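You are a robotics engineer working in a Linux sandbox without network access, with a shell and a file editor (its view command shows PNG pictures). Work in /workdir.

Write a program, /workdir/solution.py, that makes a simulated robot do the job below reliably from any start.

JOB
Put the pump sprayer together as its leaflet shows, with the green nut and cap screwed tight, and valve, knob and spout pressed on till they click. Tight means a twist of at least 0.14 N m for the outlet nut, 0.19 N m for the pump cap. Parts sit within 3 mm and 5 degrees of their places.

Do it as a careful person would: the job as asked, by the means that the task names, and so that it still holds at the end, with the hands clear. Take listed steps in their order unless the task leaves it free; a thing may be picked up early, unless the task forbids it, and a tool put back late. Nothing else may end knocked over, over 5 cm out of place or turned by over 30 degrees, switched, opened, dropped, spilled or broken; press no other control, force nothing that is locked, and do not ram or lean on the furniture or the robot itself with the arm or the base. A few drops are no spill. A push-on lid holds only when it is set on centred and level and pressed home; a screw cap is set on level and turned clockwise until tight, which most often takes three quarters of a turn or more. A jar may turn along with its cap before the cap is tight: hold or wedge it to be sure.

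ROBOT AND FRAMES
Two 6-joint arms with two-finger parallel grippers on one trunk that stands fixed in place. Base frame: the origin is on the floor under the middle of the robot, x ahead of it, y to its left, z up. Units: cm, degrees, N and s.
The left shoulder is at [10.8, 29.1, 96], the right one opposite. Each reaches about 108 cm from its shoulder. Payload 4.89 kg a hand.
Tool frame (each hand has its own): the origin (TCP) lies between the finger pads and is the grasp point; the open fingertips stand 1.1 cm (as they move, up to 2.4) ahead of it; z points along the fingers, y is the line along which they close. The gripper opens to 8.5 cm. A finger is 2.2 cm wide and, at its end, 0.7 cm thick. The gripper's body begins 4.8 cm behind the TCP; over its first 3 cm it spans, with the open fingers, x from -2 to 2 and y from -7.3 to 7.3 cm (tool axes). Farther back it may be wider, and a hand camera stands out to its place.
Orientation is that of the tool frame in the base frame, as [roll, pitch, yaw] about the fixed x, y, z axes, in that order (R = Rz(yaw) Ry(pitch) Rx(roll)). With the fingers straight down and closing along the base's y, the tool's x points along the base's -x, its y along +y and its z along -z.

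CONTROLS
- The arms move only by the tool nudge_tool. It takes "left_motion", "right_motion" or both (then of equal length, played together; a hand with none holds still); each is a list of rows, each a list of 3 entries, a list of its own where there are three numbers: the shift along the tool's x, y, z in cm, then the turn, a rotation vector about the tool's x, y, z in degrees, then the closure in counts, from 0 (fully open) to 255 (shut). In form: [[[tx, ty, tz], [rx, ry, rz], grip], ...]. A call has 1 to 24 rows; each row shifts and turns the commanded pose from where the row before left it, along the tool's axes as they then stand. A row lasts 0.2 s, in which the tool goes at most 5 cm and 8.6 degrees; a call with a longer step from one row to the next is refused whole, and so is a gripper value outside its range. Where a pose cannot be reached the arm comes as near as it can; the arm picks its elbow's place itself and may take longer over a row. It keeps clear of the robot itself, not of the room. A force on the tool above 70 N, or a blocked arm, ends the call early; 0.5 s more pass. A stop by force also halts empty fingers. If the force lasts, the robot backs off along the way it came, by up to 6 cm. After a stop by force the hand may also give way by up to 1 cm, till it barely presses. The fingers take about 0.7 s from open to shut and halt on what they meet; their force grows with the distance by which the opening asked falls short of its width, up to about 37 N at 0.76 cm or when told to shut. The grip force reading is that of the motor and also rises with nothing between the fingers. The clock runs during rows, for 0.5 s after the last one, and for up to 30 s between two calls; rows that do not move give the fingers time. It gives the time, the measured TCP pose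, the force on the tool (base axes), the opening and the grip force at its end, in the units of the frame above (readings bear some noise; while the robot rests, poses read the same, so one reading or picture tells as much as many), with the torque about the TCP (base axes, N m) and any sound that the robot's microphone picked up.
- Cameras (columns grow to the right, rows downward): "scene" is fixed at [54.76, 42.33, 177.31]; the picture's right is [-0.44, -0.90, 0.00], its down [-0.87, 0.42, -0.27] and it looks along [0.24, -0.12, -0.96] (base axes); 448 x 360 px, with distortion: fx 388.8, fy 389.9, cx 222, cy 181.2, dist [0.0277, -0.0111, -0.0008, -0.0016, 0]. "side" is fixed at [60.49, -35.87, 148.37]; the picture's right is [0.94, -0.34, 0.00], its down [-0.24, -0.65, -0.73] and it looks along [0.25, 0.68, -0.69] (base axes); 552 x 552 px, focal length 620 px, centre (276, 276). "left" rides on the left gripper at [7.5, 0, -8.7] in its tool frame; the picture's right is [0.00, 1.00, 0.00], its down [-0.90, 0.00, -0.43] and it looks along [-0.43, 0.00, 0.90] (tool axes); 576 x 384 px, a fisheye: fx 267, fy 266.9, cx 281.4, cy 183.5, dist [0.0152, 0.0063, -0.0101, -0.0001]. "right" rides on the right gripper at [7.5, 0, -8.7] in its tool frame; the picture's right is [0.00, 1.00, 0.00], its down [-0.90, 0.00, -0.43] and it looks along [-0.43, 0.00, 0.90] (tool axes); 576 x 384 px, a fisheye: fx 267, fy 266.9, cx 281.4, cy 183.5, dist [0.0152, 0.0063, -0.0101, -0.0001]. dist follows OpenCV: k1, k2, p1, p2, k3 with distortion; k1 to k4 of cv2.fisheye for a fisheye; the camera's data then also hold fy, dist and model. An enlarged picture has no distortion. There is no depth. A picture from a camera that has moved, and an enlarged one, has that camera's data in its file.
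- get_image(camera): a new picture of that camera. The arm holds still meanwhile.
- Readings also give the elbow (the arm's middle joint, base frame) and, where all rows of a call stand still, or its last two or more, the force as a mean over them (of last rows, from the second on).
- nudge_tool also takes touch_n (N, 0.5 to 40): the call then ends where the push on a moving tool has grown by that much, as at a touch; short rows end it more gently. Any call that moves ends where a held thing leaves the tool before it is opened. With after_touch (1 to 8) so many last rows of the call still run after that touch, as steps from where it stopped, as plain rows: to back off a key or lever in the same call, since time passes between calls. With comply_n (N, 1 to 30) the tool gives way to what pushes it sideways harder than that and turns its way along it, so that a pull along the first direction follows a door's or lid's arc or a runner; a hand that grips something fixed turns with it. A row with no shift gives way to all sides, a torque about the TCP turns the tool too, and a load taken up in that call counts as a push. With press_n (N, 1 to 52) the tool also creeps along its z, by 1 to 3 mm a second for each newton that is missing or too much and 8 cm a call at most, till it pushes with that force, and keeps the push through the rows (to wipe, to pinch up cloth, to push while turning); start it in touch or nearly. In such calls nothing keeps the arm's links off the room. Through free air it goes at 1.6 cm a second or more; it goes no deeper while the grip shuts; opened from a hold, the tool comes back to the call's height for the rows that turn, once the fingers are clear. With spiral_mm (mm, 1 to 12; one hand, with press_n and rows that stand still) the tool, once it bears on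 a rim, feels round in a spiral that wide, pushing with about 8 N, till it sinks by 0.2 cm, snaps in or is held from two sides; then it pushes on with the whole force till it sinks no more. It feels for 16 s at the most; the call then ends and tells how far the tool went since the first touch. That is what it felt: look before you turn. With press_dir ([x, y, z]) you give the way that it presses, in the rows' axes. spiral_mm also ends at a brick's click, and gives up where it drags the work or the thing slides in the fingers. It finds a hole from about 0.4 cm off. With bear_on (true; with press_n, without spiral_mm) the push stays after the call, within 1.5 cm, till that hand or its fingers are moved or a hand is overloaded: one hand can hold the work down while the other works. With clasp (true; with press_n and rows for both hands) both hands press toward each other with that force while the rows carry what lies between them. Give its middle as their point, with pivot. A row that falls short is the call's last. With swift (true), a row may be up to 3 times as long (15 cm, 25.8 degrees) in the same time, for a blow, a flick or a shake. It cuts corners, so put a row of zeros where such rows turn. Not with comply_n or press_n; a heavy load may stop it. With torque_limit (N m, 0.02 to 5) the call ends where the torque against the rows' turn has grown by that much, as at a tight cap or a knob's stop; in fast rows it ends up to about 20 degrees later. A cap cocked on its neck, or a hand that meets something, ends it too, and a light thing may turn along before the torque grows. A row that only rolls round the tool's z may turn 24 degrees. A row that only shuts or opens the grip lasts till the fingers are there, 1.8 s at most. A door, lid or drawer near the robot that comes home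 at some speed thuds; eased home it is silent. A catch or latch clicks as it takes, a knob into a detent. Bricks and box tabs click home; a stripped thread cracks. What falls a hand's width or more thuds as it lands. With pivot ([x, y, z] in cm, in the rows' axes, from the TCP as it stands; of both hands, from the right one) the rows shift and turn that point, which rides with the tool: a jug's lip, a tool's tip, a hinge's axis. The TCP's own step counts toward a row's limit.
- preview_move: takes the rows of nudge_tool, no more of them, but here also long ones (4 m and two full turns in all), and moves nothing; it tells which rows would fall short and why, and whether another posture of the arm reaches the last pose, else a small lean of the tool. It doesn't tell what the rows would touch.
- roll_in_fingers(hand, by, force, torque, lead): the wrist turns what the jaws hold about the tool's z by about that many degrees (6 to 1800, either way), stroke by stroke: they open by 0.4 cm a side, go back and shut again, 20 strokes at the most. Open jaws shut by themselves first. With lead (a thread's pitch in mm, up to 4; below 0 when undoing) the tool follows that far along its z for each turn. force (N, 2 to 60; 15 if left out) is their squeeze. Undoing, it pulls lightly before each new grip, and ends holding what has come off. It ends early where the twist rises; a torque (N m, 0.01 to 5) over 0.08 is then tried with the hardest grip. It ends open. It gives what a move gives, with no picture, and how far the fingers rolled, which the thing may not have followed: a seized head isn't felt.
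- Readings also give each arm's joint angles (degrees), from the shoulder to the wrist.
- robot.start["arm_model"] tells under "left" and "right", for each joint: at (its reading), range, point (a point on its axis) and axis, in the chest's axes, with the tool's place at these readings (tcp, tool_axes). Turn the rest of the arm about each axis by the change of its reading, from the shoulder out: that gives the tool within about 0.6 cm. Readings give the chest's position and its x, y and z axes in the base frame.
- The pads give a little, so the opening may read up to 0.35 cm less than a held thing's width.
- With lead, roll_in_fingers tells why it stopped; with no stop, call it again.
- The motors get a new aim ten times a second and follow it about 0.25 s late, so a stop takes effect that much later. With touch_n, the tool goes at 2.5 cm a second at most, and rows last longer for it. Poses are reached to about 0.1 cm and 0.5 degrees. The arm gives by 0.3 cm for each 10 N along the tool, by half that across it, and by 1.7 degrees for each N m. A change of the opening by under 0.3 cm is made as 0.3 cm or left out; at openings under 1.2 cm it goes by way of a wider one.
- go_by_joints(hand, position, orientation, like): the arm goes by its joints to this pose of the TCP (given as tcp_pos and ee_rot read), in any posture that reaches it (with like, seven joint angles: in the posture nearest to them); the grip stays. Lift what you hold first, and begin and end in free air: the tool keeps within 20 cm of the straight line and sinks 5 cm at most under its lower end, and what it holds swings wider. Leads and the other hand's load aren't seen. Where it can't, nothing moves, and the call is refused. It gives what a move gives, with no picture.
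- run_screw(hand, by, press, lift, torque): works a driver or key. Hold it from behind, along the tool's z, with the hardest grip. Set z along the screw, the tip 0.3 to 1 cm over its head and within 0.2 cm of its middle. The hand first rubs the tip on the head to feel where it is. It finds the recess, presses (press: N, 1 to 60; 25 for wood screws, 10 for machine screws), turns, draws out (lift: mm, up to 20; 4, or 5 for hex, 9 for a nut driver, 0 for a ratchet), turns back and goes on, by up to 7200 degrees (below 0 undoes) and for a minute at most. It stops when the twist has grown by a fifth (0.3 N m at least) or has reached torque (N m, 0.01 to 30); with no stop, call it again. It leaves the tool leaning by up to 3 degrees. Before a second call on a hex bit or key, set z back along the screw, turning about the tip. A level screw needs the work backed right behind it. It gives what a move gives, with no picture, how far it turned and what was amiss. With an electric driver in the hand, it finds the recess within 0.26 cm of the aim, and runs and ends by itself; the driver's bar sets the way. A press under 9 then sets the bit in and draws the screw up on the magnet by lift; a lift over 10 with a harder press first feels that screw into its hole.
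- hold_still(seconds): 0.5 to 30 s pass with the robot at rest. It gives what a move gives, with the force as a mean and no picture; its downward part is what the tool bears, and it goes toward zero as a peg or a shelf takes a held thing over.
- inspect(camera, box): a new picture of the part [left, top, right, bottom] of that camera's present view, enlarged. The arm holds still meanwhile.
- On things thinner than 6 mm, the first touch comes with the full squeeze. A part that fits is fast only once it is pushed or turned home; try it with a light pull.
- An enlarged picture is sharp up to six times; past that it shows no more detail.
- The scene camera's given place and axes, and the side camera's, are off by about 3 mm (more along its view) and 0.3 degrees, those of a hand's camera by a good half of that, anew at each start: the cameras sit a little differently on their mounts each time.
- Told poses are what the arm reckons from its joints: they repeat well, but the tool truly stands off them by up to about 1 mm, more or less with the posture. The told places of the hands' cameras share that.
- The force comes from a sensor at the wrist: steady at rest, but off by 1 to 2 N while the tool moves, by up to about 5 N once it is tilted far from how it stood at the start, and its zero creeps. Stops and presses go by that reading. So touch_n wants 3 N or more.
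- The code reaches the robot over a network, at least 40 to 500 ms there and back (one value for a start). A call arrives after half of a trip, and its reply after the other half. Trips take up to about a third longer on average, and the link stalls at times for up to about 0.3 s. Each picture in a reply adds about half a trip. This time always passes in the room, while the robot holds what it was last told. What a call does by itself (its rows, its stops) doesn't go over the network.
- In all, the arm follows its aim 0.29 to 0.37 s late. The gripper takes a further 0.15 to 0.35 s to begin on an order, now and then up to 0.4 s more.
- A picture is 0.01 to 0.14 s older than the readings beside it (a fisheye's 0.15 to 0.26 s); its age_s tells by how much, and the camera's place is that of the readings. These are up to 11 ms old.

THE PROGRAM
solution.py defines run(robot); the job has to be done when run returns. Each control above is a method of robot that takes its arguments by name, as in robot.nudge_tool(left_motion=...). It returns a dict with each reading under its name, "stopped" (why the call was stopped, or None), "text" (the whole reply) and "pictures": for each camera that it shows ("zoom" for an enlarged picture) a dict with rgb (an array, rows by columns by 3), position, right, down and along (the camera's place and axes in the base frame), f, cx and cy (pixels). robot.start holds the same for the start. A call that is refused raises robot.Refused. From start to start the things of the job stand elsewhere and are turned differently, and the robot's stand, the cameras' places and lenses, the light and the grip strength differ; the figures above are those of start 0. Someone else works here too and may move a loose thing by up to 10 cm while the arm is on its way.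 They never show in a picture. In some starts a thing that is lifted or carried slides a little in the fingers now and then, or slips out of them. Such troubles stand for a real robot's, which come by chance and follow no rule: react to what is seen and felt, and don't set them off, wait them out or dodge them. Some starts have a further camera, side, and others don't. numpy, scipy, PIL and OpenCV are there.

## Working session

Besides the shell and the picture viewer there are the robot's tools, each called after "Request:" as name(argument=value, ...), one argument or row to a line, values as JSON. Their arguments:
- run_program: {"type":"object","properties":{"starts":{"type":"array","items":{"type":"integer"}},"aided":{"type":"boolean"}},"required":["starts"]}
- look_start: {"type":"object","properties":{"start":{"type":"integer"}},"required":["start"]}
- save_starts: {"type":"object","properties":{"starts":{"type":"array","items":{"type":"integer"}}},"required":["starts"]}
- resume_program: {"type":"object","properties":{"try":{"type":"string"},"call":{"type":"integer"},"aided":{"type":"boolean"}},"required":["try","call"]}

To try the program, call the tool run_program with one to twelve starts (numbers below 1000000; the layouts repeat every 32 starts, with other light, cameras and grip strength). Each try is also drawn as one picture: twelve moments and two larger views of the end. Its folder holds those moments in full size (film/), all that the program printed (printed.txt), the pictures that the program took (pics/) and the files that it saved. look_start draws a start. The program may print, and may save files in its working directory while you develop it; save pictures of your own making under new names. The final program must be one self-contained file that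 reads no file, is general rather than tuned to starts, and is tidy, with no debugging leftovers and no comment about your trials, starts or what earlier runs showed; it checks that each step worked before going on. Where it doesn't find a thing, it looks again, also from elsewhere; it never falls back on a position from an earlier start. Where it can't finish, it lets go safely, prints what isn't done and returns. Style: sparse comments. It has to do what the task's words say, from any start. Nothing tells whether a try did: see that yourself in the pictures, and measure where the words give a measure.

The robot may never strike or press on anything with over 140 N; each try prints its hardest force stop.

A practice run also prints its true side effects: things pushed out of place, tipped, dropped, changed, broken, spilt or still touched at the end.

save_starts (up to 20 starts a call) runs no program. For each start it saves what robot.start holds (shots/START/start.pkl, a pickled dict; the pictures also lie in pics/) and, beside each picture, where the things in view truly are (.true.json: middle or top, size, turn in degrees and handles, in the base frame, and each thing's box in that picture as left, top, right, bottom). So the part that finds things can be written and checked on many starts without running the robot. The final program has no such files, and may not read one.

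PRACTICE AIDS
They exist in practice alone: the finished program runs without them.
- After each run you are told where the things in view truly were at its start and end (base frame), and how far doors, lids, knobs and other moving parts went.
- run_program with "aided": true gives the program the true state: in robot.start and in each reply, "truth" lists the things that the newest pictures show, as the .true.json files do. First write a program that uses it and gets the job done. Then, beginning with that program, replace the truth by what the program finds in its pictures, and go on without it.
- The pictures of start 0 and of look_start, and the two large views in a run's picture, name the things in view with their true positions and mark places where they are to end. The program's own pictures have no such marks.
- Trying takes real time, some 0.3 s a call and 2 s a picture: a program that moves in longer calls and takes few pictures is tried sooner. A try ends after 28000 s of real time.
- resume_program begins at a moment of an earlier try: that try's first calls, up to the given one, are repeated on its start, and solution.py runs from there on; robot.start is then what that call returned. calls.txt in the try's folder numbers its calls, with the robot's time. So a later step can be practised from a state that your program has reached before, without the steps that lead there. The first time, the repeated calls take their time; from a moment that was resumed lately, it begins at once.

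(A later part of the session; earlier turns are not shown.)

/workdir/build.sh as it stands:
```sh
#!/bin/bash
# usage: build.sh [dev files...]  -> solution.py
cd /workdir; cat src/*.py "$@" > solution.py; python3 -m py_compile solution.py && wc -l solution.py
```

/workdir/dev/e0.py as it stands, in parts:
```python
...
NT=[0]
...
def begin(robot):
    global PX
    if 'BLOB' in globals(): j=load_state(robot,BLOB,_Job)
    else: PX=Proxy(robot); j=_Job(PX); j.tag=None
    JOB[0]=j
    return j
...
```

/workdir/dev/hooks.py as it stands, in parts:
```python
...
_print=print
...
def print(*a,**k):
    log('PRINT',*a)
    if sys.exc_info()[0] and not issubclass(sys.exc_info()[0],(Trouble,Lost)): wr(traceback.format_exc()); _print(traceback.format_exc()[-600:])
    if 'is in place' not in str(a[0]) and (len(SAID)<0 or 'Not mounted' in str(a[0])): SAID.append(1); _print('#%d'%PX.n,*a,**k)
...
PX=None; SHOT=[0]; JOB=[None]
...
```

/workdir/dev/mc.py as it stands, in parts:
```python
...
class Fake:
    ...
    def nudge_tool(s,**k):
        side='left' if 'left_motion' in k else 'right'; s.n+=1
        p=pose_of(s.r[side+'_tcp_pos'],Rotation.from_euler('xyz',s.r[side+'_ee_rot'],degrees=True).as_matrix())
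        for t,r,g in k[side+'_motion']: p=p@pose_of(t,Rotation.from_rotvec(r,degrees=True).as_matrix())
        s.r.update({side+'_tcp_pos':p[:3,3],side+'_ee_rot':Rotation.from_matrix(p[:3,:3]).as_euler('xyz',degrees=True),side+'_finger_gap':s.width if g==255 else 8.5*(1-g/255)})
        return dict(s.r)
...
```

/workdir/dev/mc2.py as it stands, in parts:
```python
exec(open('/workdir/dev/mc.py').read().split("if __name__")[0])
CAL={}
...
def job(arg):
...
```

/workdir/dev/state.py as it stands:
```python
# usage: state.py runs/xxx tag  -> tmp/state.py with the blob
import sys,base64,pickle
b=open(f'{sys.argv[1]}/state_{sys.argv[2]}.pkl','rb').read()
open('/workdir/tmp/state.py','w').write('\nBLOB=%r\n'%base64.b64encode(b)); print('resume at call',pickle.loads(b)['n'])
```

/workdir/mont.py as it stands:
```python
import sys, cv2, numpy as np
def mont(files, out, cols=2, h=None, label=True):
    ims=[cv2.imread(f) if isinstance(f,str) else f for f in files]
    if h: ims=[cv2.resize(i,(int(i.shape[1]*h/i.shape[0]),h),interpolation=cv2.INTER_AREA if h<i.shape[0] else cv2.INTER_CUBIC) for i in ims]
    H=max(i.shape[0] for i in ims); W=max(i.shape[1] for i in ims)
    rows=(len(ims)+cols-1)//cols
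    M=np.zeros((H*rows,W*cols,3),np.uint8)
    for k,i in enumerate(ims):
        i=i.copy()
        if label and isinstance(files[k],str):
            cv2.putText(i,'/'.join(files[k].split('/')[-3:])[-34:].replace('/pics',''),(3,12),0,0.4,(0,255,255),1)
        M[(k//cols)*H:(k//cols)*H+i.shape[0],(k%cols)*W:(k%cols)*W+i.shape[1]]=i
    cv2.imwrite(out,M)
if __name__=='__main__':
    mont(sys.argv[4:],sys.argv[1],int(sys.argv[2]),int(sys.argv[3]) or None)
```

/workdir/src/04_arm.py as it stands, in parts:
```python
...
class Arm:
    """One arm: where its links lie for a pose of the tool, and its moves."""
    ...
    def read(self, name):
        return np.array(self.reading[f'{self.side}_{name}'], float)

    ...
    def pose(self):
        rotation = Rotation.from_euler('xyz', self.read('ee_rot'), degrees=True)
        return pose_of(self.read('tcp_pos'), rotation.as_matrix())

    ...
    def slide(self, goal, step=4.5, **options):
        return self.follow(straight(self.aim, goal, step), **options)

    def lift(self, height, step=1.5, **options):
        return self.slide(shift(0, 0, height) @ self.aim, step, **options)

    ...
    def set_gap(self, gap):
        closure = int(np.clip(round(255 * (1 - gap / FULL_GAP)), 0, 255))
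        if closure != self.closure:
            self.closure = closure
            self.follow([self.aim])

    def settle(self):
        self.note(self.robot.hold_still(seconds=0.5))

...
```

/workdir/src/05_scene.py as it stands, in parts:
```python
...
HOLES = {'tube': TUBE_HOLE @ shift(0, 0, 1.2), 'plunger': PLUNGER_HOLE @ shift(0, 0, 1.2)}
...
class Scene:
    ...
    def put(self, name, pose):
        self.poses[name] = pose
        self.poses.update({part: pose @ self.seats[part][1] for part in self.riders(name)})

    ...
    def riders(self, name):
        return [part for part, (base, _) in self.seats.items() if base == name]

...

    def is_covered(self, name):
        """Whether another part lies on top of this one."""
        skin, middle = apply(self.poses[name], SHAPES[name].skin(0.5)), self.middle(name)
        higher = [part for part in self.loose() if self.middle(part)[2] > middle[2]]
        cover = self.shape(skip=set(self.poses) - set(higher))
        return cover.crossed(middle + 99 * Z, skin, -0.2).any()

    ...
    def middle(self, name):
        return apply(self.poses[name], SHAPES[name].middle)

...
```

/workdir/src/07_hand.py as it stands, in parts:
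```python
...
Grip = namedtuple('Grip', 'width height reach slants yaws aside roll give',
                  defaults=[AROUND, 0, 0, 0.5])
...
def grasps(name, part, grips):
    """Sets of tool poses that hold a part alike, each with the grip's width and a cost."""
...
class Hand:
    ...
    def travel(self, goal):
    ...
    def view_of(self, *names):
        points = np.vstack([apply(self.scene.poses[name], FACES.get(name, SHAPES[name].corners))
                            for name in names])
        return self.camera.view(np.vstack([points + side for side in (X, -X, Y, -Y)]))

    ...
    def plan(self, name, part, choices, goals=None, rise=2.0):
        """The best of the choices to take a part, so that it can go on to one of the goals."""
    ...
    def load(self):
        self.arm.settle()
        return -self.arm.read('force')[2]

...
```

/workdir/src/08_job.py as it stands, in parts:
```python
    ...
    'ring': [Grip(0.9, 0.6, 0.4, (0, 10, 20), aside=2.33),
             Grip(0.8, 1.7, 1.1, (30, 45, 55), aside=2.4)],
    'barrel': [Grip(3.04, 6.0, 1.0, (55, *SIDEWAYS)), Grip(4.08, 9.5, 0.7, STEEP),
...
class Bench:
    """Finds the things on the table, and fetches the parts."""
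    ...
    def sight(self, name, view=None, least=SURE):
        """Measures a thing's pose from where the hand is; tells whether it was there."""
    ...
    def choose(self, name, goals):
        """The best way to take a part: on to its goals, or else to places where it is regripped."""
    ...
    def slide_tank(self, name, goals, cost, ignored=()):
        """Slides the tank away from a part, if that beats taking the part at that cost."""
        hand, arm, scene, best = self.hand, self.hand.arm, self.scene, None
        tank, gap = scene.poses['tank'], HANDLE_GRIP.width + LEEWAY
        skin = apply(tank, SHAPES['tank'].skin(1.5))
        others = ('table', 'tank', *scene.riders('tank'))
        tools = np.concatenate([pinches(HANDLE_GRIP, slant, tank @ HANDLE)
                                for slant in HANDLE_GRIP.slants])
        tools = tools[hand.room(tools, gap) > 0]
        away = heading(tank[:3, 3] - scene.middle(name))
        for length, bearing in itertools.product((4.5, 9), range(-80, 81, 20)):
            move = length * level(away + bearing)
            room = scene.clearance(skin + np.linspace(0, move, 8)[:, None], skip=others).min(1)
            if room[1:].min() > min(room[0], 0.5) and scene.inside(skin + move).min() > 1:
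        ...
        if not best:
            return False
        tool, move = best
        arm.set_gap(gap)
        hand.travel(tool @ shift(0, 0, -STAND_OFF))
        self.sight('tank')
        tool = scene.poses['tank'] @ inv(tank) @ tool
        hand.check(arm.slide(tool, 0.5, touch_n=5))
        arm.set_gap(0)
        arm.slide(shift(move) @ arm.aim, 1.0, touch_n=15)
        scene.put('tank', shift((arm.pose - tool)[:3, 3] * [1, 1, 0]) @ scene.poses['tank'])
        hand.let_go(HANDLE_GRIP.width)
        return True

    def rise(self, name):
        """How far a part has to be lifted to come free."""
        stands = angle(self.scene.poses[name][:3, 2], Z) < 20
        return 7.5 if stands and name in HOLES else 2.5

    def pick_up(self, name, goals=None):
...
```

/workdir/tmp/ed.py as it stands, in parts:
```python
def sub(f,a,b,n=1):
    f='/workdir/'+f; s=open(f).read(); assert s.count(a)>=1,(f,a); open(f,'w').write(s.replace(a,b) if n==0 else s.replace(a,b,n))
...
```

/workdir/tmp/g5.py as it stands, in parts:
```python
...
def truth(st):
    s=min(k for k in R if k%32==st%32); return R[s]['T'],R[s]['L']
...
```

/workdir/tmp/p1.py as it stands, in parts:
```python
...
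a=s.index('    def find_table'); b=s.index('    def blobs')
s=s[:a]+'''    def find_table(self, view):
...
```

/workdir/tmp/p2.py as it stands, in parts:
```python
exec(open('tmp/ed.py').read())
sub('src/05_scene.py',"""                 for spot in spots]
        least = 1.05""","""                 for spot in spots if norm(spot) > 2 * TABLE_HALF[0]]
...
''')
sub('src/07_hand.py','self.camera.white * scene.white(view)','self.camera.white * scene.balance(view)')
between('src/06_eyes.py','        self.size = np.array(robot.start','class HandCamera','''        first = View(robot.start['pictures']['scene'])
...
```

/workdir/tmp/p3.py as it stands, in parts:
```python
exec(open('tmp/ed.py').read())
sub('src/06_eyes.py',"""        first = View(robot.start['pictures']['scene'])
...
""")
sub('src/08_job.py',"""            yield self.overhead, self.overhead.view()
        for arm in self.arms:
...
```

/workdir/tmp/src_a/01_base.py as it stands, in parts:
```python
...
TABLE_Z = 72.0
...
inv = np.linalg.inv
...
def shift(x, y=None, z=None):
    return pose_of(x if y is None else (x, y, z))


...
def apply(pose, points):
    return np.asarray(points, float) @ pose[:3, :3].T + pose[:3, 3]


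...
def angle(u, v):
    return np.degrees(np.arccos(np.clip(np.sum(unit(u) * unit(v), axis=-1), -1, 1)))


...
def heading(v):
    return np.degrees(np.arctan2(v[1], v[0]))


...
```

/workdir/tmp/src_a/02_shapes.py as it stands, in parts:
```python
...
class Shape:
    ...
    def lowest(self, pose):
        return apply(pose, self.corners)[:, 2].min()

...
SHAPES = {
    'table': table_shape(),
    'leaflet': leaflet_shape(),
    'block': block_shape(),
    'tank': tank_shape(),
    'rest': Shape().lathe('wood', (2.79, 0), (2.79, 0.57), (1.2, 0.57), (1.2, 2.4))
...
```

```bash
cd /workdir && cat tmp/mc2.txt; cat dev/ev.sh; grep -nE "TROUBLE|PRINT|done|left the tool" runs/062_start331/log.txt | cut -c1-170 | head -50
```

```text
ok   1002 L10 barrel to -7,-3 rho 88 | tu1.7 ba3.0 nu*4.4 nu2.9 nu2.5 va3.2 va2.5 va2.5 ri0.9 ba4.1 pl1.2 ca5.2 kn4.2 sp2.1 sp2.1 sp2.1 85s 
ok   1034 L10 cap to -17,-25 rho 87 | tu1.7 ba3.0 nu*4.6 nu2.9 nu2.5 va2.5 va2.5 va2.5 ri0.9 ba3.0 ba4.1 pl1.2 ca5.2 kn4.2 sp2.1 sp2.1 sp2.1 81s 
FAIL 1041 L17 barrel to 5,23 rho 85 | tu1.7 nu2.9 nu2.5 va2.5 va2.5 va2.5 ri0.9 T:oom to take the barrel 52s 
ok   1066 L10 knob to -25,1 rho 71 | tu1.7 ba3.0 nu*4.5 nu2.9 nu2.5 va3.2 va2.5 va2.5 ri0.9 ba4.1 pl1.2 ca5.2 kn4.2 sp2.1 sp2.1 sp2.1 82s 
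#!/bin/bash
# ev.sh run from lines width
grep -E "DROP|TROUBLE|MAKE ROOM|SLIDE|found|EXAMINE| at \[|done |took|thud" runs/$1/log.txt | awk -v a=$2 '{n=$1; sub(/#/,"",n)} n+0>=a' | sed -E -e 's/ < .*//' -e 's/truth@[0-9]* //' -e 's/PRINT //' -e 's/ d \[.*//' -e 's/ +/ /g' -e 's/^(#[0-9]+) t[0-9]+/\1/' -e 's/ cpu [0-9.]+//' -e 's/nudge_tool: //' -e 's/(took [a-z]+ [0-9.]+ [0-9.]+).*/\1/' | awk '/ done /{print $1,$2,$3; next} /EXAMINE/{printf "%s EX %s ",$4,$5; next} / found /{next} {print}' | cut -c1-${4:-120} | head -${3:-30}
22:#47 t82 done tube cpu 3  
24:#47 t82 PRINT The tube is in place.
78:#144 t239 PRINT tighten 40 28 0.02 -> 5 0.25
81:#149 t243 done nut cpu 6  
83:#149 t243 PRINT The nut is in place.
110:#187 t300 done valve cpu 4  
112:#187 t300 PRINT The valve is in place.
118:   #196 t315 nudge_tool: row 11 (left hand): the held thing left the tool  
119:#197 t316 TROUBLE the ring left the fingers < run mount bring insert hover travel check
120:#197 t316 PRINT ring: the ring left the fingers; trying again
130:#212 t337 TROUBLE the ring is not seen in its place < _run_code <module> run run mount fell_in verify
131:#212 t337 PRINT FIND ring
136:#223 t352 PRINT STUDY ring
148:#241 t398 PRINT SLIDE TANK ring True cpu 1 [76.37 46.01] 
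149:#241 t398 PRINT MAKE ROOM ring True cpu 2
153:#245 t404 PRINT STUDY ring
156:#254 t416 PRINT FIND ring
165:#274 t463 PRINT SLIDE TANK ring True cpu 1 [80.76 44.9 ] 
166:#274 t463 PRINT MAKE ROOM ring True cpu 1
170:#278 t470 PRINT STUDY ring
175:#287 t483 PRINT SLIDE TANK ring False cpu 0 [80.76 44.9 ] 
176:#287 t483 PRINT MAKE ROOM ring False cpu 1
177:#287 t483 TROUBLE there is no room to take the ring < <module> run run mount bring fetch pick_up
178:#287 t483 PRINT ring: there is no room to take the ring; trying again
180:#290 t494 PRINT STUDY ring
185:#299 t506 PRINT SLIDE TANK ring False cpu 0 [80.76 44.9 ] 
186:#299 t506 PRINT MAKE ROOM ring False cpu 1
187:#299 t506 TROUBLE there is no room to take the ring < <module> run run mount bring fetch pick_up
188:#299 t506 PRINT ring: there is no room to take the ring; trying again
190:#302 t516 PRINT STUDY ring
195:#311 t528 PRINT SLIDE TANK ring False cpu 0 [80.76 44.9 ] 
196:#311 t528 PRINT MAKE ROOM ring False cpu 1
197:#311 t528 TROUBLE there is no room to take the ring < <module> run run mount bring fetch pick_up
198:#311 t528 PRINT ring: there is no room to take the ring; trying again
200:#314 t538 PRINT STUDY ring
205:#323 t551 PRINT SLIDE TANK ring False cpu 0 [80.76 44.9 ] 
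206:#323 t551 PRINT MAKE ROOM ring False cpu 1
207:#323 t551 TROUBLE there is no room to take the ring < <module> run run mount bring fetch pick_up
208:#323 t551 PRINT ring: there is no room to take the ring; trying again
210:#326 t560 PRINT STUDY ring
215:#335 t573 PRINT SLIDE TANK ring False cpu 0 [80.76 44.9 ] 
216:#335 t573 PRINT MAKE ROOM ring False cpu 1
217:#335 t573 TROUBLE there is no room to take the ring < <module> run run mount bring fetch pick_up
218:#335 t573 PRINT ring: there is no room to take the ring; trying again
220:#338 t583 PRINT STUDY ring
228:#356 t620 PRINT SLIDE TANK ring True cpu 1 [84.77 46.94] 
229:#356 t620 PRINT MAKE ROOM ring True cpu 1
234:#360 t626 PRINT STUDY ring
239:#369 t640 PRINT SLIDE TANK ring False cpu 0 [84.77 46.94] 
241:#369 t640 PRINT MAKE ROOM ring False cpu 1
```

```bash
cd /workdir && sed -n '113,147p' runs/062_start331/log.txt | cut -c1-150; ls runs/062_start331/v02[0-3]*.jpg | tr '\n' ' '; python3 mont.py tmp/t.jpg 3 330 $(ls runs/062_start331/v0232_*ring.jpg runs/062_start331/v0231_*ring.jpg 2>/dev/null| head -3) 2>&1 | tail -1
```

```text
#187 t300 plan ring 2.4 mount  tilt 0 roll -45 cpu 0.1
#191 t306   fit v0191_31_ring 0.86 d [-0.11 -0.    0.  ] r [ 0. -0.  0.]
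#191 t306 take ring [58.65 20.74 72.4 ] tilt 0 
#195 t312 took ring 0.84 0.9 33.3 [ 0.4  0.4 -0.4]
#195 t312 carry ring 11 z 77 91 91 
   #196 t315 nudge_tool: row 11 (left hand): the held thing left the tool  
#197 t316 TROUBLE the ring left the fingers < run mount bring insert hover travel check
#197 t316 PRINT ring: the ring left the fingers; trying again
#197 t316 free_hand None
#202 t321   fit v0202_32_tank 0.79 d [-0.01 -0.04  0.  ] r [ 0.   0.  -0.4]
#202 t321   VERIFY v0202_33_ring 0.05 d [0.03 0.07 0.01] r [-0.   0.   0.1]
#205 t324   fit v0205_34_tank 0.78 d [0.02 0.02 0.  ] r [0. 0. 0.]
#205 t324   VERIFY v0205_35_ring 0.06 d [0.05 0.09 0.01] r [-0.  0.  0.]
#208 t329   fit v0208_36_tank 0.80 d [0.01 0.01 0.  ] r [-0. -0.  0.]
#208 t329   VERIFY v0208_37_ring 0.11 d [0.06 0.09 0.01] r [-0.  -0.   0.3]
#212 t337   fit v0212_38_tank 0.77 d [-0.01  0.01  0.  ] r [0.  0.  0.4]
#212 t337   VERIFY v0212_39_ring 0.01 d [-0.01 -0.01  0.01] r [-0.  0. -0.]
#212 t337 TROUBLE the ring is not seen in its place < _run_code <module> run run mount fell_in verify
#212 t337 PRINT FIND ring
#214 t339   SEARCH 0.4s v0214_40_ring 0.70 d [0. 0. 0.] r [0. 0. 0.]
#223 t352   EXAMINE 4s v0223_41_ring 0.71 d [0.03 0.01 0.  ] r [-0.3  0.2 -3.9]
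#223 t352    at [71.38 38.29 82.8 ] tilt 0 
#223 t352 found [71.38 38.29 82.8 ] [0. 0. 1.]  cpu 5.4
#223 t352 PRINT STUDY ring
#232 t372   EXAMINE 6s v0232_44_ring 0.72 d [ 0.   -0.03 -0.  ] r [ 0.5  0.3 29.7]
#232 t372    at [71.38 38.26 82.8 ] tilt 1 
#232 t372 plan ring inf cpu 0.7
#232 t372 plan ring inf cpu 0.5
#232 t372 plan ring 3.37 mount  tilt 1 roll -86 cpu 0.1
#232 t372 plan ring 3.19 mount  tilt 1 roll -86 cpu 0.1
#232 t372 plan ring 3.15 mount  tilt 1 roll -40 cpu 0.1
#232 t372 plan ring 2.97 mount  tilt 1 roll -55 cpu 0.1
#232 t372 plan ring 3.32 mount  tilt 1 roll -122 cpu 0.1
#232 t372 plan ring 4.26 mount  tilt 1 roll -153 cpu 0.1
#236 t388   fit v0236_47_tank 0.75 d [ 0.03 -0.    0.  ] r [ 0.  -0.  -0.1]
runs/062_start331/v0202_32_tank.jpg runs/062_start331/v0202_33_ring.jpg runs/062_start331/v0205_34_tank.jpg runs/062_start331/v0205_35_ring.jpg runs/062_start331/v0208_36_tank.jpg runs/062_start331/v0208_37_ring.jpg runs/062_start331/v0212_38_tank.jpg runs/062_start331/v0212_39_ring.jpg runs/062_start331/v0214_40_ring.jpg runs/062_start331/v0223_41_ring.jpg runs/062_start331/v0223_42_ring.jpg runs/062_start331/v0223_43_ring.jpg runs/062_start331/v0232_44_ring.jpg runs/062_start331/v0232_45_ring.jpg runs/062_start331/v0232_46_ring.jpg runs/062_start331/v0236_47_tank.jpg 
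```

View /workdir/tmp/t.jpg

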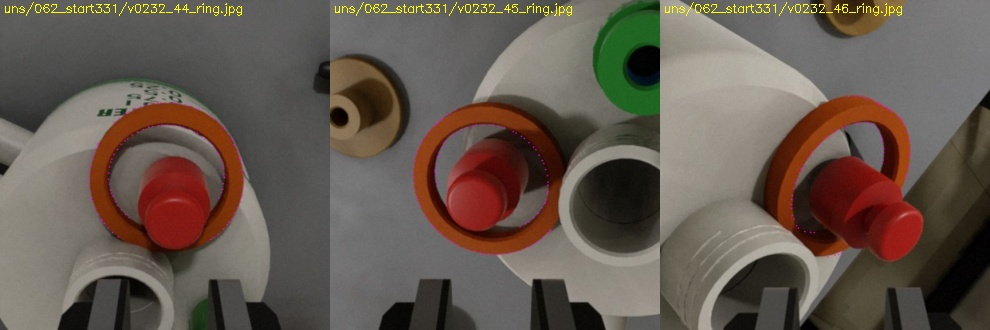

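```bash
cd /workdir && cat > tmp/p4.py <<'EOF'
exec(open('tmp/ed.py').read())
sub('src/08_job.py',"""             Grip(0.8, 1.7, 1.1, (30, 45, 55), aside=2.4)],""","""             Grip(0.8, 1.7, 1.1, (30, 45, 55), aside=2.4), Grip(5.62, 0.4, 0.25, (0, 10, 20))],""")
sub('src/07_hand.py',"""        arm.set_gap(0)
        if arm.gap < 0.35 or is_exact""","""        is_soft = name == 'ring' and plan.width > 4
        arm.set_gap(plan.width - 0.4 if is_soft else 0)
        if arm.gap < 0.35 or is_exact and not is_soft""")
sub('src/07_hand.py'," and not is_soft and not -0.45 < arm.gap - plan.width < 0.16:"," and not is_soft and not -0.45 < arm.gap - plan.width < 0.16:")
sub('src/08_job.py',"""        stands = angle(self.scene.poses[name][:3, 2], Z) < 20
        return 7.5 if stands and name in HOLES else 2.5
""","""        stands = angle(self.scene.poses[name][:3, 2], Z) < 20
        return 7.5 if stands and name in HOLES else 5.5 if self.scene.is_on_tank(name) else 2.5
""")
sub('src/05_scene.py',"""    def is_covered(self""","""    def is_on_tank(self, name):
        return SHAPES[name].lowest(self.poses[name]) > TABLE_Z + 8.5

    def is_covered(self""")
sub('src/08_job.py',"""        hand, arm, scene, best = self.hand, self.hand.arm, self.scene, None
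""","""        hand, arm, scene, best = self.hand, self.hand.arm, self.scene, None
        if scene.is_on_tank(name):
            return False
""")
EOF
python3 tmp/p4.py; python3 dev/lint.py 100 v; ./after.sh 062_start331 valve ring 197 dev/one.py; cat tmp/mc2.txt | tail -n +5 | cut -c1-170
```

```text
0 long lines of 2339
resume at call 187
2518 solution.py
```

Request:
resume_program(
  try="062_start331",
  call=197,
  aided=true,
)

```text
start 331: the program ran to its end; ended at 987 s after 382 calls; force stops 0; side effects: none; picture: runs/063_start331/film.png
truly, at the start (base frame, cm): sprayer tank middle [75.7, 40.5, 78.5], turned -35.0 degrees; suction tube middle [65.3, 56.4, 79.1], turned -93.0 degrees; sealing ring middle [58.7, 20.7, 72.4], turned 12.0 degrees; pump barrel middle [89.1, 55.3, 76.9], turned -58.0 degrees; pump plunger middle [71.8, 56.1, 80.0], turned -93.0 degrees; outlet nut middle [79.6, 8.1, 73.4], turned -46.0 degrees; safety valve middle [75.5, 19.7, 73.2], turned 36.0 degrees; pump cap middle [87.9, 16.2, 73.5], turned -59.0 degrees; pump knob middle [82.0, 25.4, 73.5], turned 125.0 degrees; spray spout middle [61.8, 37.7, 72.9], turned -99.0 degrees; parts block middle [71.6, 56.1, 75.7], turned -93.0 degrees; spout rest middle [67.2, 29.3, 73.2], turned -90.0 degrees
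truly, at the end (base frame, cm): sprayer tank middle [75.9, 41.2, 78.5], turned -28.0 degrees; suction tube middle [69.2, 44.8, 79.1], turned -153.0 degrees; sealing ring middle [70.7, 38.2, 82.8], turned 25.0 degrees; pump barrel middle [89.1, 55.3, 76.9], turned -58.0 degrees; pump plunger middle [71.8, 56.1, 80.0], turned -93.0 degrees; outlet nut middle [69.2, 44.8, 84.7], turned -69.0 degrees; safety valve middle [71.1, 38.6, 84.4], turned -130.0 degrees; pump cap middle [87.9, 16.2, 73.5], turned -59.0 degrees; pump knob middle [82.0, 25.4, 73.5], turned 125.0 degrees; spray spout middle [61.8, 37.7, 72.9], turned -99.0 degrees
#574 Not mounted: ring, barrel, plunger, cap, knob, spout. The reason: the ring left the fingers.
real cpu 115
```

```bash
cd /workdir && grep -vE "VERIFY|fit v|EXAMINE|   at " runs/063_start331/log.txt | sed -n '6,26p' | cut -c1-150;  grep took runs/063_start331/log.txt; cat tmp/mc2.txt | tail -n +5 | cut -c1-170
```

```text
#211 t335   SEARCH 3.2s v0211_09_ring 0.62 d [0. 0. 0.] r [0. 0. 0.]
#220 t352 found [71.38 38.28 82.8 ] [ 0. -0.  1.] truth@220 [71.4, 38.3, 82.8] tilt 0 yaw 30.0 cpu 8.2
#220 t352 PRINT STUDY ring
#229 t368 plan ring 5.38 up  tilt 1 roll -69 cpu 1.1
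#231 t378 take ring [71.37 38.27 82.81] tilt 1 truth@231 [71.4, 38.3, 82.8] tilt 0 yaw 30.0
#234 t382 carry ring 4 z 84 90 90 
   #235 t384 nudge_tool: row 4 (left hand): the held thing left the tool  
#236 t385 TROUBLE the ring left the fingers < mount bring fetch pick_up take check
#236 t385 PRINT ring: the ring left the fingers; trying again
#236 t385 free_hand None
#251 t407 TROUBLE the ring is not seen in its place < run run <lambda> mount mount fell_in verify
#251 t407 PRINT FIND ring
#253 t408   SEARCH 0.2s v0253_24_ring 0.68 d [0. 0. 0.] r [0. 0. 0.]
#262 t422 found [71.22 38.36 82.78] [0.   0.01 1.  ] truth@262 [71.3, 38.3, 82.8] tilt 0 yaw 25.0 cpu 5.1
#262 t422 PRINT STUDY ring
#271 t441 plan ring 5.09 up  tilt 1 roll -40 cpu 0.9
#273 t450 take ring [71.24 38.36 82.77] tilt 1 truth@273 [71.3, 38.3, 82.8] tilt 0 yaw 25.0
#276 t455 carry ring 4 z 84 90 90 
   #277 t456 nudge_tool: row 4 (left hand): the held thing left the tool  
#278 t458 TROUBLE the ring left the fingers < mount bring fetch pick_up take check
#278 t458 PRINT ring: the ring left the fingers; trying again
ok   1095 L7 knob to 7,-17 rho 98 | tu1.7 nu4.0 nu2.9 nu2.5 va2.5 va2.5 ri0.9 ri0.9 ba4.1 pl1.2 ca5.2 kn4.2 kn4.2 sp2.1 sp2.1 sp2.1 31s 
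96 bad 1
```

```bash
cd /workdir && sed -n '231,236p' runs/063_start331/calls.txt; cat > solution.py <<'EOF'
import cv2, numpy as np
def run(robot):
    def ring():
        r=robot.inspect(camera='left',box=[180,130,380,330])
        t=[t for t in r['truth'] if 'ring' in t['name']]
        return r['pictures']['zoom']['rgb'][...,::-1], t[0]['centre'] if t else None
    ims=[]; print(robot.start['left_finger_gap'],robot.start['left_tcp_pos'])
    for gap in (5.6,5.2,4.8,4.4,4.0,0):
        c=round(255*(1-gap/8.5))
        r=robot.nudge_tool(left_motion=[[[0,0,0],[0,0,0],c]])
        print(gap,r['left_finger_gap'],r['left_grip_force'],end=' ')
        if gap<5.5:
            r=robot.nudge_tool(left_motion=[[[0,0,-.4],[0,0,0],c]]*2); im,p=ring(); ims.append(im)
            print('up',r['left_finger_gap'],r['left_grip_force'],r['left_force'],p,(r['stopped'] or '')[:50])
            robot.nudge_tool(left_motion=[[[0,0,.4],[0,0,0],c]]*2)
    cv2.imwrite('seq.jpg',cv2.resize(np.hstack(ims),None,fx=.55,fy=.55))
EOF
```

```text
231 377.7 s nudge_tool
232 378.6 s nudge_tool
233 380.8 s nudge_tool
234 382.3 s nudge_tool
235 383.7 s nudge_tool
236 384.8 s hold_still
```

Request:
resume_program(
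  try="063_start331",
  call=233,
  aided=true,
)

```text
start 331: the program ran to its end; ended at 399 s after 21 calls; force stops 0; side effects: ps seal is still touched; picture: runs/064_start331/film.png
truly, at the start (base frame, cm): sprayer tank middle [75.7, 40.5, 78.5], turned -35.0 degrees; suction tube middle [65.3, 56.4, 79.1], turned -93.0 degrees; sealing ring middle [58.7, 20.7, 72.4], turned 12.0 degrees; pump barrel middle [89.1, 55.3, 76.9], turned -58.0 degrees; pump plunger middle [71.8, 56.1, 80.0], turned -93.0 degrees; outlet nut middle [79.6, 8.1, 73.4], turned -46.0 degrees; safety valve middle [75.5, 19.7, 73.2], turned 36.0 degrees; pump cap middle [87.9, 16.2, 73.5], turned -59.0 degrees; pump knob middle [82.0, 25.4, 73.5], turned 125.0 degrees; spray spout middle [61.8, 37.7, 72.9], turned -99.0 degrees; parts block middle [71.6, 56.1, 75.7], turned -93.0 degrees; spout rest middle [67.2, 29.3, 73.2], turned -90.0 degrees
truly, at the end (base frame, cm): sprayer tank middle [76.0, 41.3, 78.5], turned -28.0 degrees; suction tube middle [69.2, 44.8, 79.1], turned -152.0 degrees; sealing ring middle [71.4, 38.3, 82.8], turned 31.0 degrees; pump barrel middle [89.1, 55.3, 76.9], turned -58.0 degrees; pump plunger middle [71.8, 56.1, 80.0], turned -93.0 degrees; outlet nut middle [69.2, 44.8, 84.7], turned -68.0 degrees; safety valve middle [71.2, 38.6, 84.4], turned -130.0 degrees; pump cap middle [87.9, 16.2, 73.5], turned -59.0 degrees; pump knob middle [82.0, 25.4, 73.5], turned 125.0 degrees; spray spout middle [61.8, 37.7, 72.9], turned -99.0 degrees; spout rest middle [67.2, 29.3, 73.2], turned -90.0 degrees; parts block middle [71.6, 56.1, 75.7], turned -93.0 degrees; sprayer leaflet middle [106.3, 32.8, 85.3], turned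 -96.0 degrees
6.67 [71.33, 38.26, 84.49]
5.6 5.59 0.0 5.2 5.47 10.0 up 5.47 9.7 [0.1, 0.1, 0.0] [71.4, 38.3, 83.6] 
4.8 5.47 28.6 up 5.47 28.7 [0.3, 0.3, 0.1] [71.4, 38.2, 83.6] 
4.4 5.47 29.1 up 5.47 28.9 [0.0, 0.1, -0.3] [71.3, 38.3, 83.6] 
4.0 5.47 28.4 up 5.47 28.4 [0.2, 0.0, -0.2] [71.3, 38.3, 83.6] 
0 5.47 28.6 up 5.47 28.7 [0.1, 0.3, -0.1] [71.4, 38.3, 83.6]
```

```bash
cd /workdir && cat > tmp/p5.py <<'EOF'
exec(open('tmp/ed.py').read())
sub('src/07_hand.py',"""        is_soft = name == 'ring' and plan.width > 4
        arm.set_gap(plan.width - 0.4 if is_soft else 0)
        if arm.gap < 0.35 or is_exact and not is_soft""","""        arm.set_gap(0)
        if arm.gap < 0.35 or is_exact""")
EOF
python3 tmp/p5.py; ./after.sh 062_start331 valve ring 197 dev/one.py; cat >> solution.py <<'EOF'
NT[0]=20
EOF
cat > tmp/m1.py <<'EOF'
exec(open('/workdir/dev/mc2.py').read().split("if __name__")[0])
_p=Bench.pick_up
def pu(s,name,goals=None):
    try: return _p(s,name,goals)
    except Trouble:
        sc=s.scene; T=inv(sc.poses['table'])
        print({k:(apply(T,sc.middle(k))[:2].round(1).tolist(),round(heading((T@sc.poses[k])[:3,0]))) for k in sc.poses if k not in sc.riders('tank')}, apply(T,s.hand.arm.base))
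        for k in ('block','tank','leaflet'):
            p=sc.poses.pop(k) if k!='tank' else sc.poses[k]
            if k=='tank': sc.put('tank',shift(-5,-12,0)@p)
            print(k,s.choose(name,goals).plan.cost); sc.put(k,p)
        raise
Bench.pick_up=pu
print(job((1041,9,True)))
EOF
(python3 tmp/m1.py > tmp/m1.txt 2>&1 &)
```

```text
resume at call 187
2517 solution.py
```

Request:
resume_program(
  try="062_start331",
  call=197,
  aided=true,
)

```text
start 331: the program ran to its end; ended at 487 s after 96 calls; force stops 0; side effects: none; picture: runs/065_start331/film.png
truly, at the start (base frame, cm): sprayer tank middle [75.7, 40.5, 78.5], turned -35.0 degrees; suction tube middle [65.3, 56.4, 79.1], turned -93.0 degrees; sealing ring middle [58.7, 20.7, 72.4], turned 12.0 degrees; pump barrel middle [89.1, 55.3, 76.9], turned -58.0 degrees; pump plunger middle [71.8, 56.1, 80.0], turned -93.0 degrees; outlet nut middle [79.6, 8.1, 73.4], turned -46.0 degrees; safety valve middle [75.5, 19.7, 73.2], turned 36.0 degrees; pump cap middle [87.9, 16.2, 73.5], turned -59.0 degrees; pump knob middle [82.0, 25.4, 73.5], turned 125.0 degrees; spray spout middle [61.8, 37.7, 72.9], turned -99.0 degrees; parts block middle [71.6, 56.1, 75.7], turned -93.0 degrees; spout rest middle [67.2, 29.3, 73.2], turned -90.0 degrees
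truly, at the end (base frame, cm): sprayer tank middle [75.9, 41.2, 78.5], turned -28.0 degrees; suction tube middle [69.2, 44.7, 79.1], turned -153.0 degrees; sealing ring middle [71.3, 38.3, 82.8], turned 29.0 degrees; pump barrel middle [89.1, 55.3, 76.9], turned -58.0 degrees; pump plunger middle [71.8, 56.1, 80.0], turned -93.0 degrees; outlet nut middle [69.2, 44.8, 84.7], turned -68.0 degrees; safety valve middle [71.1, 38.6, 84.4], turned -130.0 degrees; pump cap middle [87.9, 16.2, 73.5], turned -59.0 degrees; pump knob middle [82.0, 25.4, 73.5], turned 125.0 degrees; spray spout middle [61.8, 37.7, 72.9], turned -99.0 degrees; parts block middle [71.6, 56.1, 75.7], turned -93.0 degrees; spout rest middle [67.2, 29.3, 73.2], turned -90.0 degrees; sprayer leaflet middle [106.3, 32.8, 85.3], turned -96.0 degrees
#293 Not mounted: DEV LIMIT
real cpu 29
```

```bash
cd /workdir && cat tmp/m1.txt; dev/ev.sh 065_start331 197 20
```

```text
Traceback (most recent call last):
  File "/workdir/tmp/m1.py", line 1, in <module>
    exec(open('/workdir/dev/mc2.py').read().split("if __name__")[0])
    ~~~~^^^^^^^^^^^^^^^^^^^^^^^^^^^^^^^^^^^^^^^^^^^^^^^^^^^^^^^^^^^^
  File "<string>", line 1
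    exec(open('/workdir/dev/mc.py').read().split("
                                                 ^
SyntaxError: unterminated string literal (detected at line 1)
#209 TROUBLE the ring is not seen in its place
v0220_10_ring EX 0.77 #220 at [71.38 38.29 82.79] tilt 0 [71.4, 38.3, 82.8] tilt 0 yaw 30.0
v0229_13_ring EX 0.70 #229 at [71.39 38.25 82.76] tilt 1 [71.4, 38.3, 82.8] tilt 0 yaw 30.0
#236 TROUBLE the ring left the fingers
#251 TROUBLE the ring is not seen in its place
v0262_25_ring EX 0.75 #262 at [71.2 38.26 82.77] tilt 0 [71.2, 38.3, 82.8] tilt 0 yaw 30.0
v0271_28_ring EX 0.77 #271 at [71.2 38.27 82.77] tilt 0 [71.2, 38.3, 82.8] tilt 0 yaw 30.0
#278 TROUBLE the ring left the fingers
```

```bash
cd /workdir && grep -vE "VERIFY|fit v|EXAMINE|   at " runs/065_start331/log.txt | sed -n '9,14p' | cut -c1-150; ls runs/065_start331/film | head -20 | tr '\n' ' '; sed -i "1s/.*/exec(open('\/workdir\/dev\/mc2.py').read().rsplit('if __name__',1)[0])/" tmp/m1.py; (python3 tmp/m1.py > tmp/m1.txt 2>&1 &) ; cat > solution.py <<'EOF'
import cv2, numpy as np
def run(robot):
    def ring():
        r=robot.inspect(camera='left',box=[180,130,380,330])
        t=[t for t in r['truth'] if 'ring' in t['name']]
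        return r['pictures']['zoom']['rgb'][...,::-1], (t[0]['centre'],t[0]['tilt']) if t else None
    ims=[]; c=255
    r=robot.nudge_tool(left_motion=[[[0,0,0],[0,0,0],c]])
    for i in range(8):
        r=robot.nudge_tool(left_motion=[[[0,0,-.35],[0,0,0],c]]*2); im,p=ring(); ims.append(im)
        print('up',r['left_tcp_pos'][2],r['left_finger_gap'],r['left_grip_force'],r['left_force'],p,(r['stopped'] or '')[:50])
    cv2.imwrite('seq.jpg',cv2.resize(np.hstack(ims[1::2]),None,fx=.55,fy=.55))
EOF
```

```text
#229 t369 plan ring 5.56 up  tilt 1 roll -89 cpu 1.0
#231 t379 take ring [71.39 38.25 82.76] tilt 1 truth@231 [71.4, 38.3, 82.8] tilt 0 yaw 30.0
#234 t384 carry ring 4 z 84 90 90 
   #235 t386 nudge_tool: row 4 (left hand): the held thing left the tool  
#236 t387 TROUBLE the ring left the fingers < mount bring fetch pick_up take check
#236 t387 PRINT ring: the ring left the fingers; trying again
00_315s.png 01_333s.png 02_350s.png 03_350s.png 04_369s.png 05_390s.png 06_412s.png 07_434s.png 08_457s.png 09_457s.png 10_485s.png 11_487s.png 
```

Request:
resume_program(
  try="063_start331",
  call=233,
  aided=true,
)

```text
start 331: the program ran to its end; ended at 394 s after 17 calls; force stops 0; side effects: none; picture: runs/066_start331/film.png
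truly, at the start (base frame, cm): sprayer tank middle [75.7, 40.5, 78.5], turned -35.0 degrees; suction tube middle [65.3, 56.4, 79.1], turned -93.0 degrees; sealing ring middle [58.7, 20.7, 72.4], turned 12.0 degrees; pump barrel middle [89.1, 55.3, 76.9], turned -58.0 degrees; pump plunger middle [71.8, 56.1, 80.0], turned -93.0 degrees; outlet nut middle [79.6, 8.1, 73.4], turned -46.0 degrees; safety valve middle [75.5, 19.7, 73.2], turned 36.0 degrees; pump cap middle [87.9, 16.2, 73.5], turned -59.0 degrees; pump knob middle [82.0, 25.4, 73.5], turned 125.0 degrees; spray spout middle [61.8, 37.7, 72.9], turned -99.0 degrees; parts block middle [71.6, 56.1, 75.7], turned -93.0 degrees; spout rest middle [67.2, 29.3, 73.2], turned -90.0 degrees
truly, at the end (base frame, cm): sprayer tank middle [75.9, 41.3, 78.5], turned -28.0 degrees; sealing ring middle [71.1, 38.2, 82.8], turned 32.0 degrees; pump barrel middle [89.1, 55.3, 76.9], turned -58.0 degrees; pump plunger middle [71.8, 56.1, 80.0], turned -93.0 degrees; outlet nut middle [69.2, 44.8, 84.7], turned -68.0 degrees; safety valve middle [71.1, 38.6, 84.4], turned -130.0 degrees; pump cap middle [87.9, 16.2, 73.5], turned -59.0 degrees; pump knob middle [82.0, 25.4, 73.5], turned 125.0 degrees; spray spout middle [61.8, 37.7, 72.9], turned -99.0 degrees; spout rest middle [67.2, 29.3, 73.2], turned -90.0 degrees; parts block middle [71.6, 56.1, 75.7], turned -93.0 degrees; sprayer leaflet middle [106.3, 32.8, 85.3], turned -96.0 degrees
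up 85.22 5.47 34.0 [0.1, -0.1, -0.4] ([71.4, 38.3, 83.5], 0) 
up 85.85 5.47 33.6 [0.4, 0.2, -0.1] ([71.4, 38.3, 84.2], 0) 
up 86.54 5.47 33.8 [0.0, -0.1, -0.5] ([71.4, 38.3, 84.8], 0) 
up 87.27 5.47 33.7 [-0.2, 0.2, -0.1] ([71.4, 38.3, 85.6], 0) 
up 88.02 5.21 34.7 [0.0, 0.0, -0.3] ([71.4, 38.3, 86.0], 0) 
up 88.66 1.01 2.2 [0.0, 0.3, -0.2] ([71.1, 38.2, 82.8], 0) stopped in row 2 (left hand): the held thing left 
up 89.39 0.0 22.2 [0.0, 0.3, -0.2] ([71.1, 38.2, 82.8], 0) 
up 90.08 0.0 21.3 [0.1, 0.2, 0.0] ([71.1, 38.2, 82.8], 0)
```

```bash
cd /workdir && cat tmp/m1.txt; python3 dev/state.py runs/062_start330 cal; cat > tmp/x.py <<'EOF'
def run(robot):
    j=begin(robot); h=j.hand; a=h.arm; sc=j.scene
    plan=h.plan('ring',sc.poses['ring'],grasps('ring',sc.poses['ring'],[Grip(5.62, 0.4, 0.25, (0,))]))
    a.set_gap(6.6); h.travel(plan.tool@shift(0,0,-6)); before=sc.poses['ring']; j.sight('ring')
    a.slide(shift((sc.poses['ring']-before)[:3,3])@plan.tool,0.5,touch_n=5); a.set_gap(0); out=[]
    for i in range(9):
        s=a.lift(2); h.view_of('ring'); out.append((a.gap,PX.truth['ring']['centre'][2],bool(s)))
        if s: break
    _print(out)
EOF
./build.sh dev/hooks.py tmp/state.py dev/e0.py tmp/x.py
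```

```text
{'table': ([-0.0, -0.0], 0), 'leaflet': ([17.0, 3.8], 3), 'tank': ([-19.3, 7.7], -3), 'block': ([-8.8, 24.6], -114), 'rest': ([-18.5, -5.3], -3), 'barrel': ([5.1, 23.2], 78), 'cap': ([-1.6, -4.3], 3), 'knob': ([-0.4, -26.9], 3), 'spout': ([-22.1, -17.3], -180), 'plunger': ([-8.6, 24.5], -114)} [-79.55  12.37  24.01]
block 14.113734496294583
tank inf
leaflet 16.707178721812678
(1041, 'barrel: there is no room to take the barrel', '1041 L17 barrel to 5,23 rho 85', ['tu1.7', 'nu2.9', 'nu2.5', 'va2.5', 'va2.5', 'va2.5', 'ri0.9', 'T:oom to take the barrel'], 62.443211027000004)
resume at call 25
2513 solution.py
```

Request:
resume_program(
  try="062_start330",
  call=25,
  aided=true,
)

```text
start 330: the program ran to its end; ended at 81 s after 33 calls; force stops 0; side effects: ps seal is still touched; picture: runs/067_start330/film.png
truly, at the start (base frame, cm): sprayer tank middle [91.6, 38.2, 78.5], turned 3.0 degrees; suction tube middle [84.1, 53.9, 79.1], turned -83.0 degrees; sealing ring middle [84.9, 4.8, 72.4], turned 121.0 degrees; pump barrel middle [98.5, 17.3, 76.9], turned 158.0 degrees; pump plunger middle [90.6, 54.7, 80.0], turned -83.0 degrees; outlet nut middle [106.5, 11.0, 73.4], turned -160.0 degrees; safety valve middle [76.9, 39.5, 73.2], turned -59.0 degrees; pump cap middle [81.4, 13.1, 73.5], turned 91.0 degrees; pump knob middle [71.8, 23.4, 73.5], turned 69.0 degrees; spray spout middle [98.8, 7.8, 72.9], turned 123.0 degrees
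truly, at the end (base frame, cm): sprayer tank middle [91.6, 38.2, 78.5], turned 3.0 degrees; suction tube middle [84.1, 53.9, 79.1], turned -83.0 degrees; sealing ring middle [84.9, 4.7, 90.2], turned 123.0 degrees; pump barrel middle [98.5, 17.3, 76.9], turned 158.0 degrees; pump plunger middle [90.6, 54.7, 80.0], turned -83.0 degrees; outlet nut middle [106.5, 11.0, 73.4], turned -160.0 degrees; safety valve middle [76.9, 39.5, 73.2], turned -59.0 degrees; pump cap middle [81.4, 13.1, 73.5], turned 91.0 degrees; pump knob middle [71.8, 23.4, 73.5], turned 69.0 degrees; spray spout middle [98.8, 7.8, 72.9], turned 123.0 degrees; spout rest middle [82.2, 24.3, 73.2], turned -90.0 degrees; sprayer leaflet middle [121.4, 26.1, 85.3], turned -89.0 degrees
[(2.64, 74.2, False), (2.64, 76.2, False), (2.64, 78.2, False), (2.64, 80.2, False), (2.64, 82.1, False), (2.64, 84.2, False), (2.64, 86.1, False), (2.64, 88.2, False), (2.64, 90.2, False)]
```

```bash
cd /workdir && cat src/0[1-4]*.py > solution.py; cat >> solution.py <<'EOF'
def run(robot):
    import pickle
    st=pickle.loads(BL); robot.start.update(st)
    a=Arm(robot,'left'); home=a.pose; ims=[]
    def ring():
        r=robot.inspect(camera='left',box=[200,100,360,260])
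        t=[t for t in r['truth'] if 'ring' in t['name']]
        return r['pictures']['zoom']['rgb'][...,::-1], np.array(t[0]['centre'] if t else [0,0,0])
    p0=ring()[1]
    for g,steps in ((5.2,(2.8,.3,.3,.3,.3,.3,1)),(4.6,(2.8,.3,.3,.3,.3,.3,1)),(3.8,(2.8,.3,.3,.3,.3,.3,1)),(4.6,(2.6,3.5))):
        a.set_gap(g); out=[]; row=[]
        for s in steps:
            st=a.lift(s,4); a.settle(); im,p=ring(); row.append(im); out.append('%.1f:%.2f/%.0f/%.1f%s'%(a.pose[2,3]-home[2,3],a.gap,a.read('grip_force'),p[2]-p0[2],'!'*bool(st)))
            if p[2]<83: break
        print(g,*out); ims+=row[-2:]
        if p[2]>86.5: break
        a.set_gap(6.6); a.slide(shift((p-p0)*[1,1,0])@home,0.6,touch_n=5)
    cv2.imwrite('seq.jpg',cv2.resize(np.hstack(ims),None,fx=.4,fy=.4))
EOF
python3 - <<'EOF'
import pickle
st=pickle.load(open('/workdir/runs/062_start331/state_valve.pkl','rb'))['start']
open('/workdir/solution.py','a').write('BL=%r\n'%pickle.dumps(st))
EOF
```

```text
(no output)
```

Request:
resume_program(
  try="063_start331",
  call=233,
  aided=true,
)

```text
start 331: the program ran to its end; ended at 443 s after 67 calls; force stops 0; side effects: none; picture: runs/068_start331/film.png
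truly, at the start (base frame, cm): sprayer tank middle [75.7, 40.5, 78.5], turned -35.0 degrees; suction tube middle [65.3, 56.4, 79.1], turned -93.0 degrees; sealing ring middle [58.7, 20.7, 72.4], turned 12.0 degrees; pump barrel middle [89.1, 55.3, 76.9], turned -58.0 degrees; pump plunger middle [71.8, 56.1, 80.0], turned -93.0 degrees; outlet nut middle [79.6, 8.1, 73.4], turned -46.0 degrees; safety valve middle [75.5, 19.7, 73.2], turned 36.0 degrees; pump cap middle [87.9, 16.2, 73.5], turned -59.0 degrees; pump knob middle [82.0, 25.4, 73.5], turned 125.0 degrees; spray spout middle [61.8, 37.7, 72.9], turned -99.0 degrees; parts block middle [71.6, 56.1, 75.7], turned -93.0 degrees; spout rest middle [67.2, 29.3, 73.2], turned -90.0 degrees
truly, at the end (base frame, cm): sprayer tank middle [75.9, 41.2, 78.5], turned -28.0 degrees; sealing ring middle [71.2, 38.3, 82.8], turned 46.0 degrees; pump barrel middle [89.1, 55.3, 76.9], turned -58.0 degrees; pump plunger middle [71.8, 56.1, 80.0], turned -93.0 degrees; outlet nut middle [69.2, 44.8, 84.7], turned -69.0 degrees; safety valve middle [71.1, 38.6, 84.4], turned -130.0 degrees; pump cap middle [87.9, 16.2, 73.5], turned -59.0 degrees; pump knob middle [82.0, 25.4, 73.5], turned 125.0 degrees; spray spout middle [61.8, 37.7, 72.9], turned -99.0 degrees; spout rest middle [67.2, 29.3, 73.2], turned -90.0 degrees; parts block middle [71.6, 56.1, 75.7], turned -93.0 degrees; sprayer leaflet middle [106.3, 32.8, 85.3], turned -96.0 degrees
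5.2 2.8:5.47/10/2.8 3.1:5.47/10/3.1 3.4:5.47/9/3.2! 3.7:5.11/0/0.0!
4.6 2.8:5.45/33/2.7 3.1:5.45/34/3.0 3.4:5.40/28/3.2 3.8:5.40/30/3.2 4.0:4.73/0/0.0!
3.8 2.8:5.40/33/2.8 3.1:5.40/34/3.1 3.4:4.99/34/3.2 3.7:4.44/9/0.5 3.8:3.79/0/0.3! 4.1:3.79/0/0.3 5.1:3.79/0/0.3
4.6 2.6:5.64/30/2.9 6.1:4.61/0/0.0!
```

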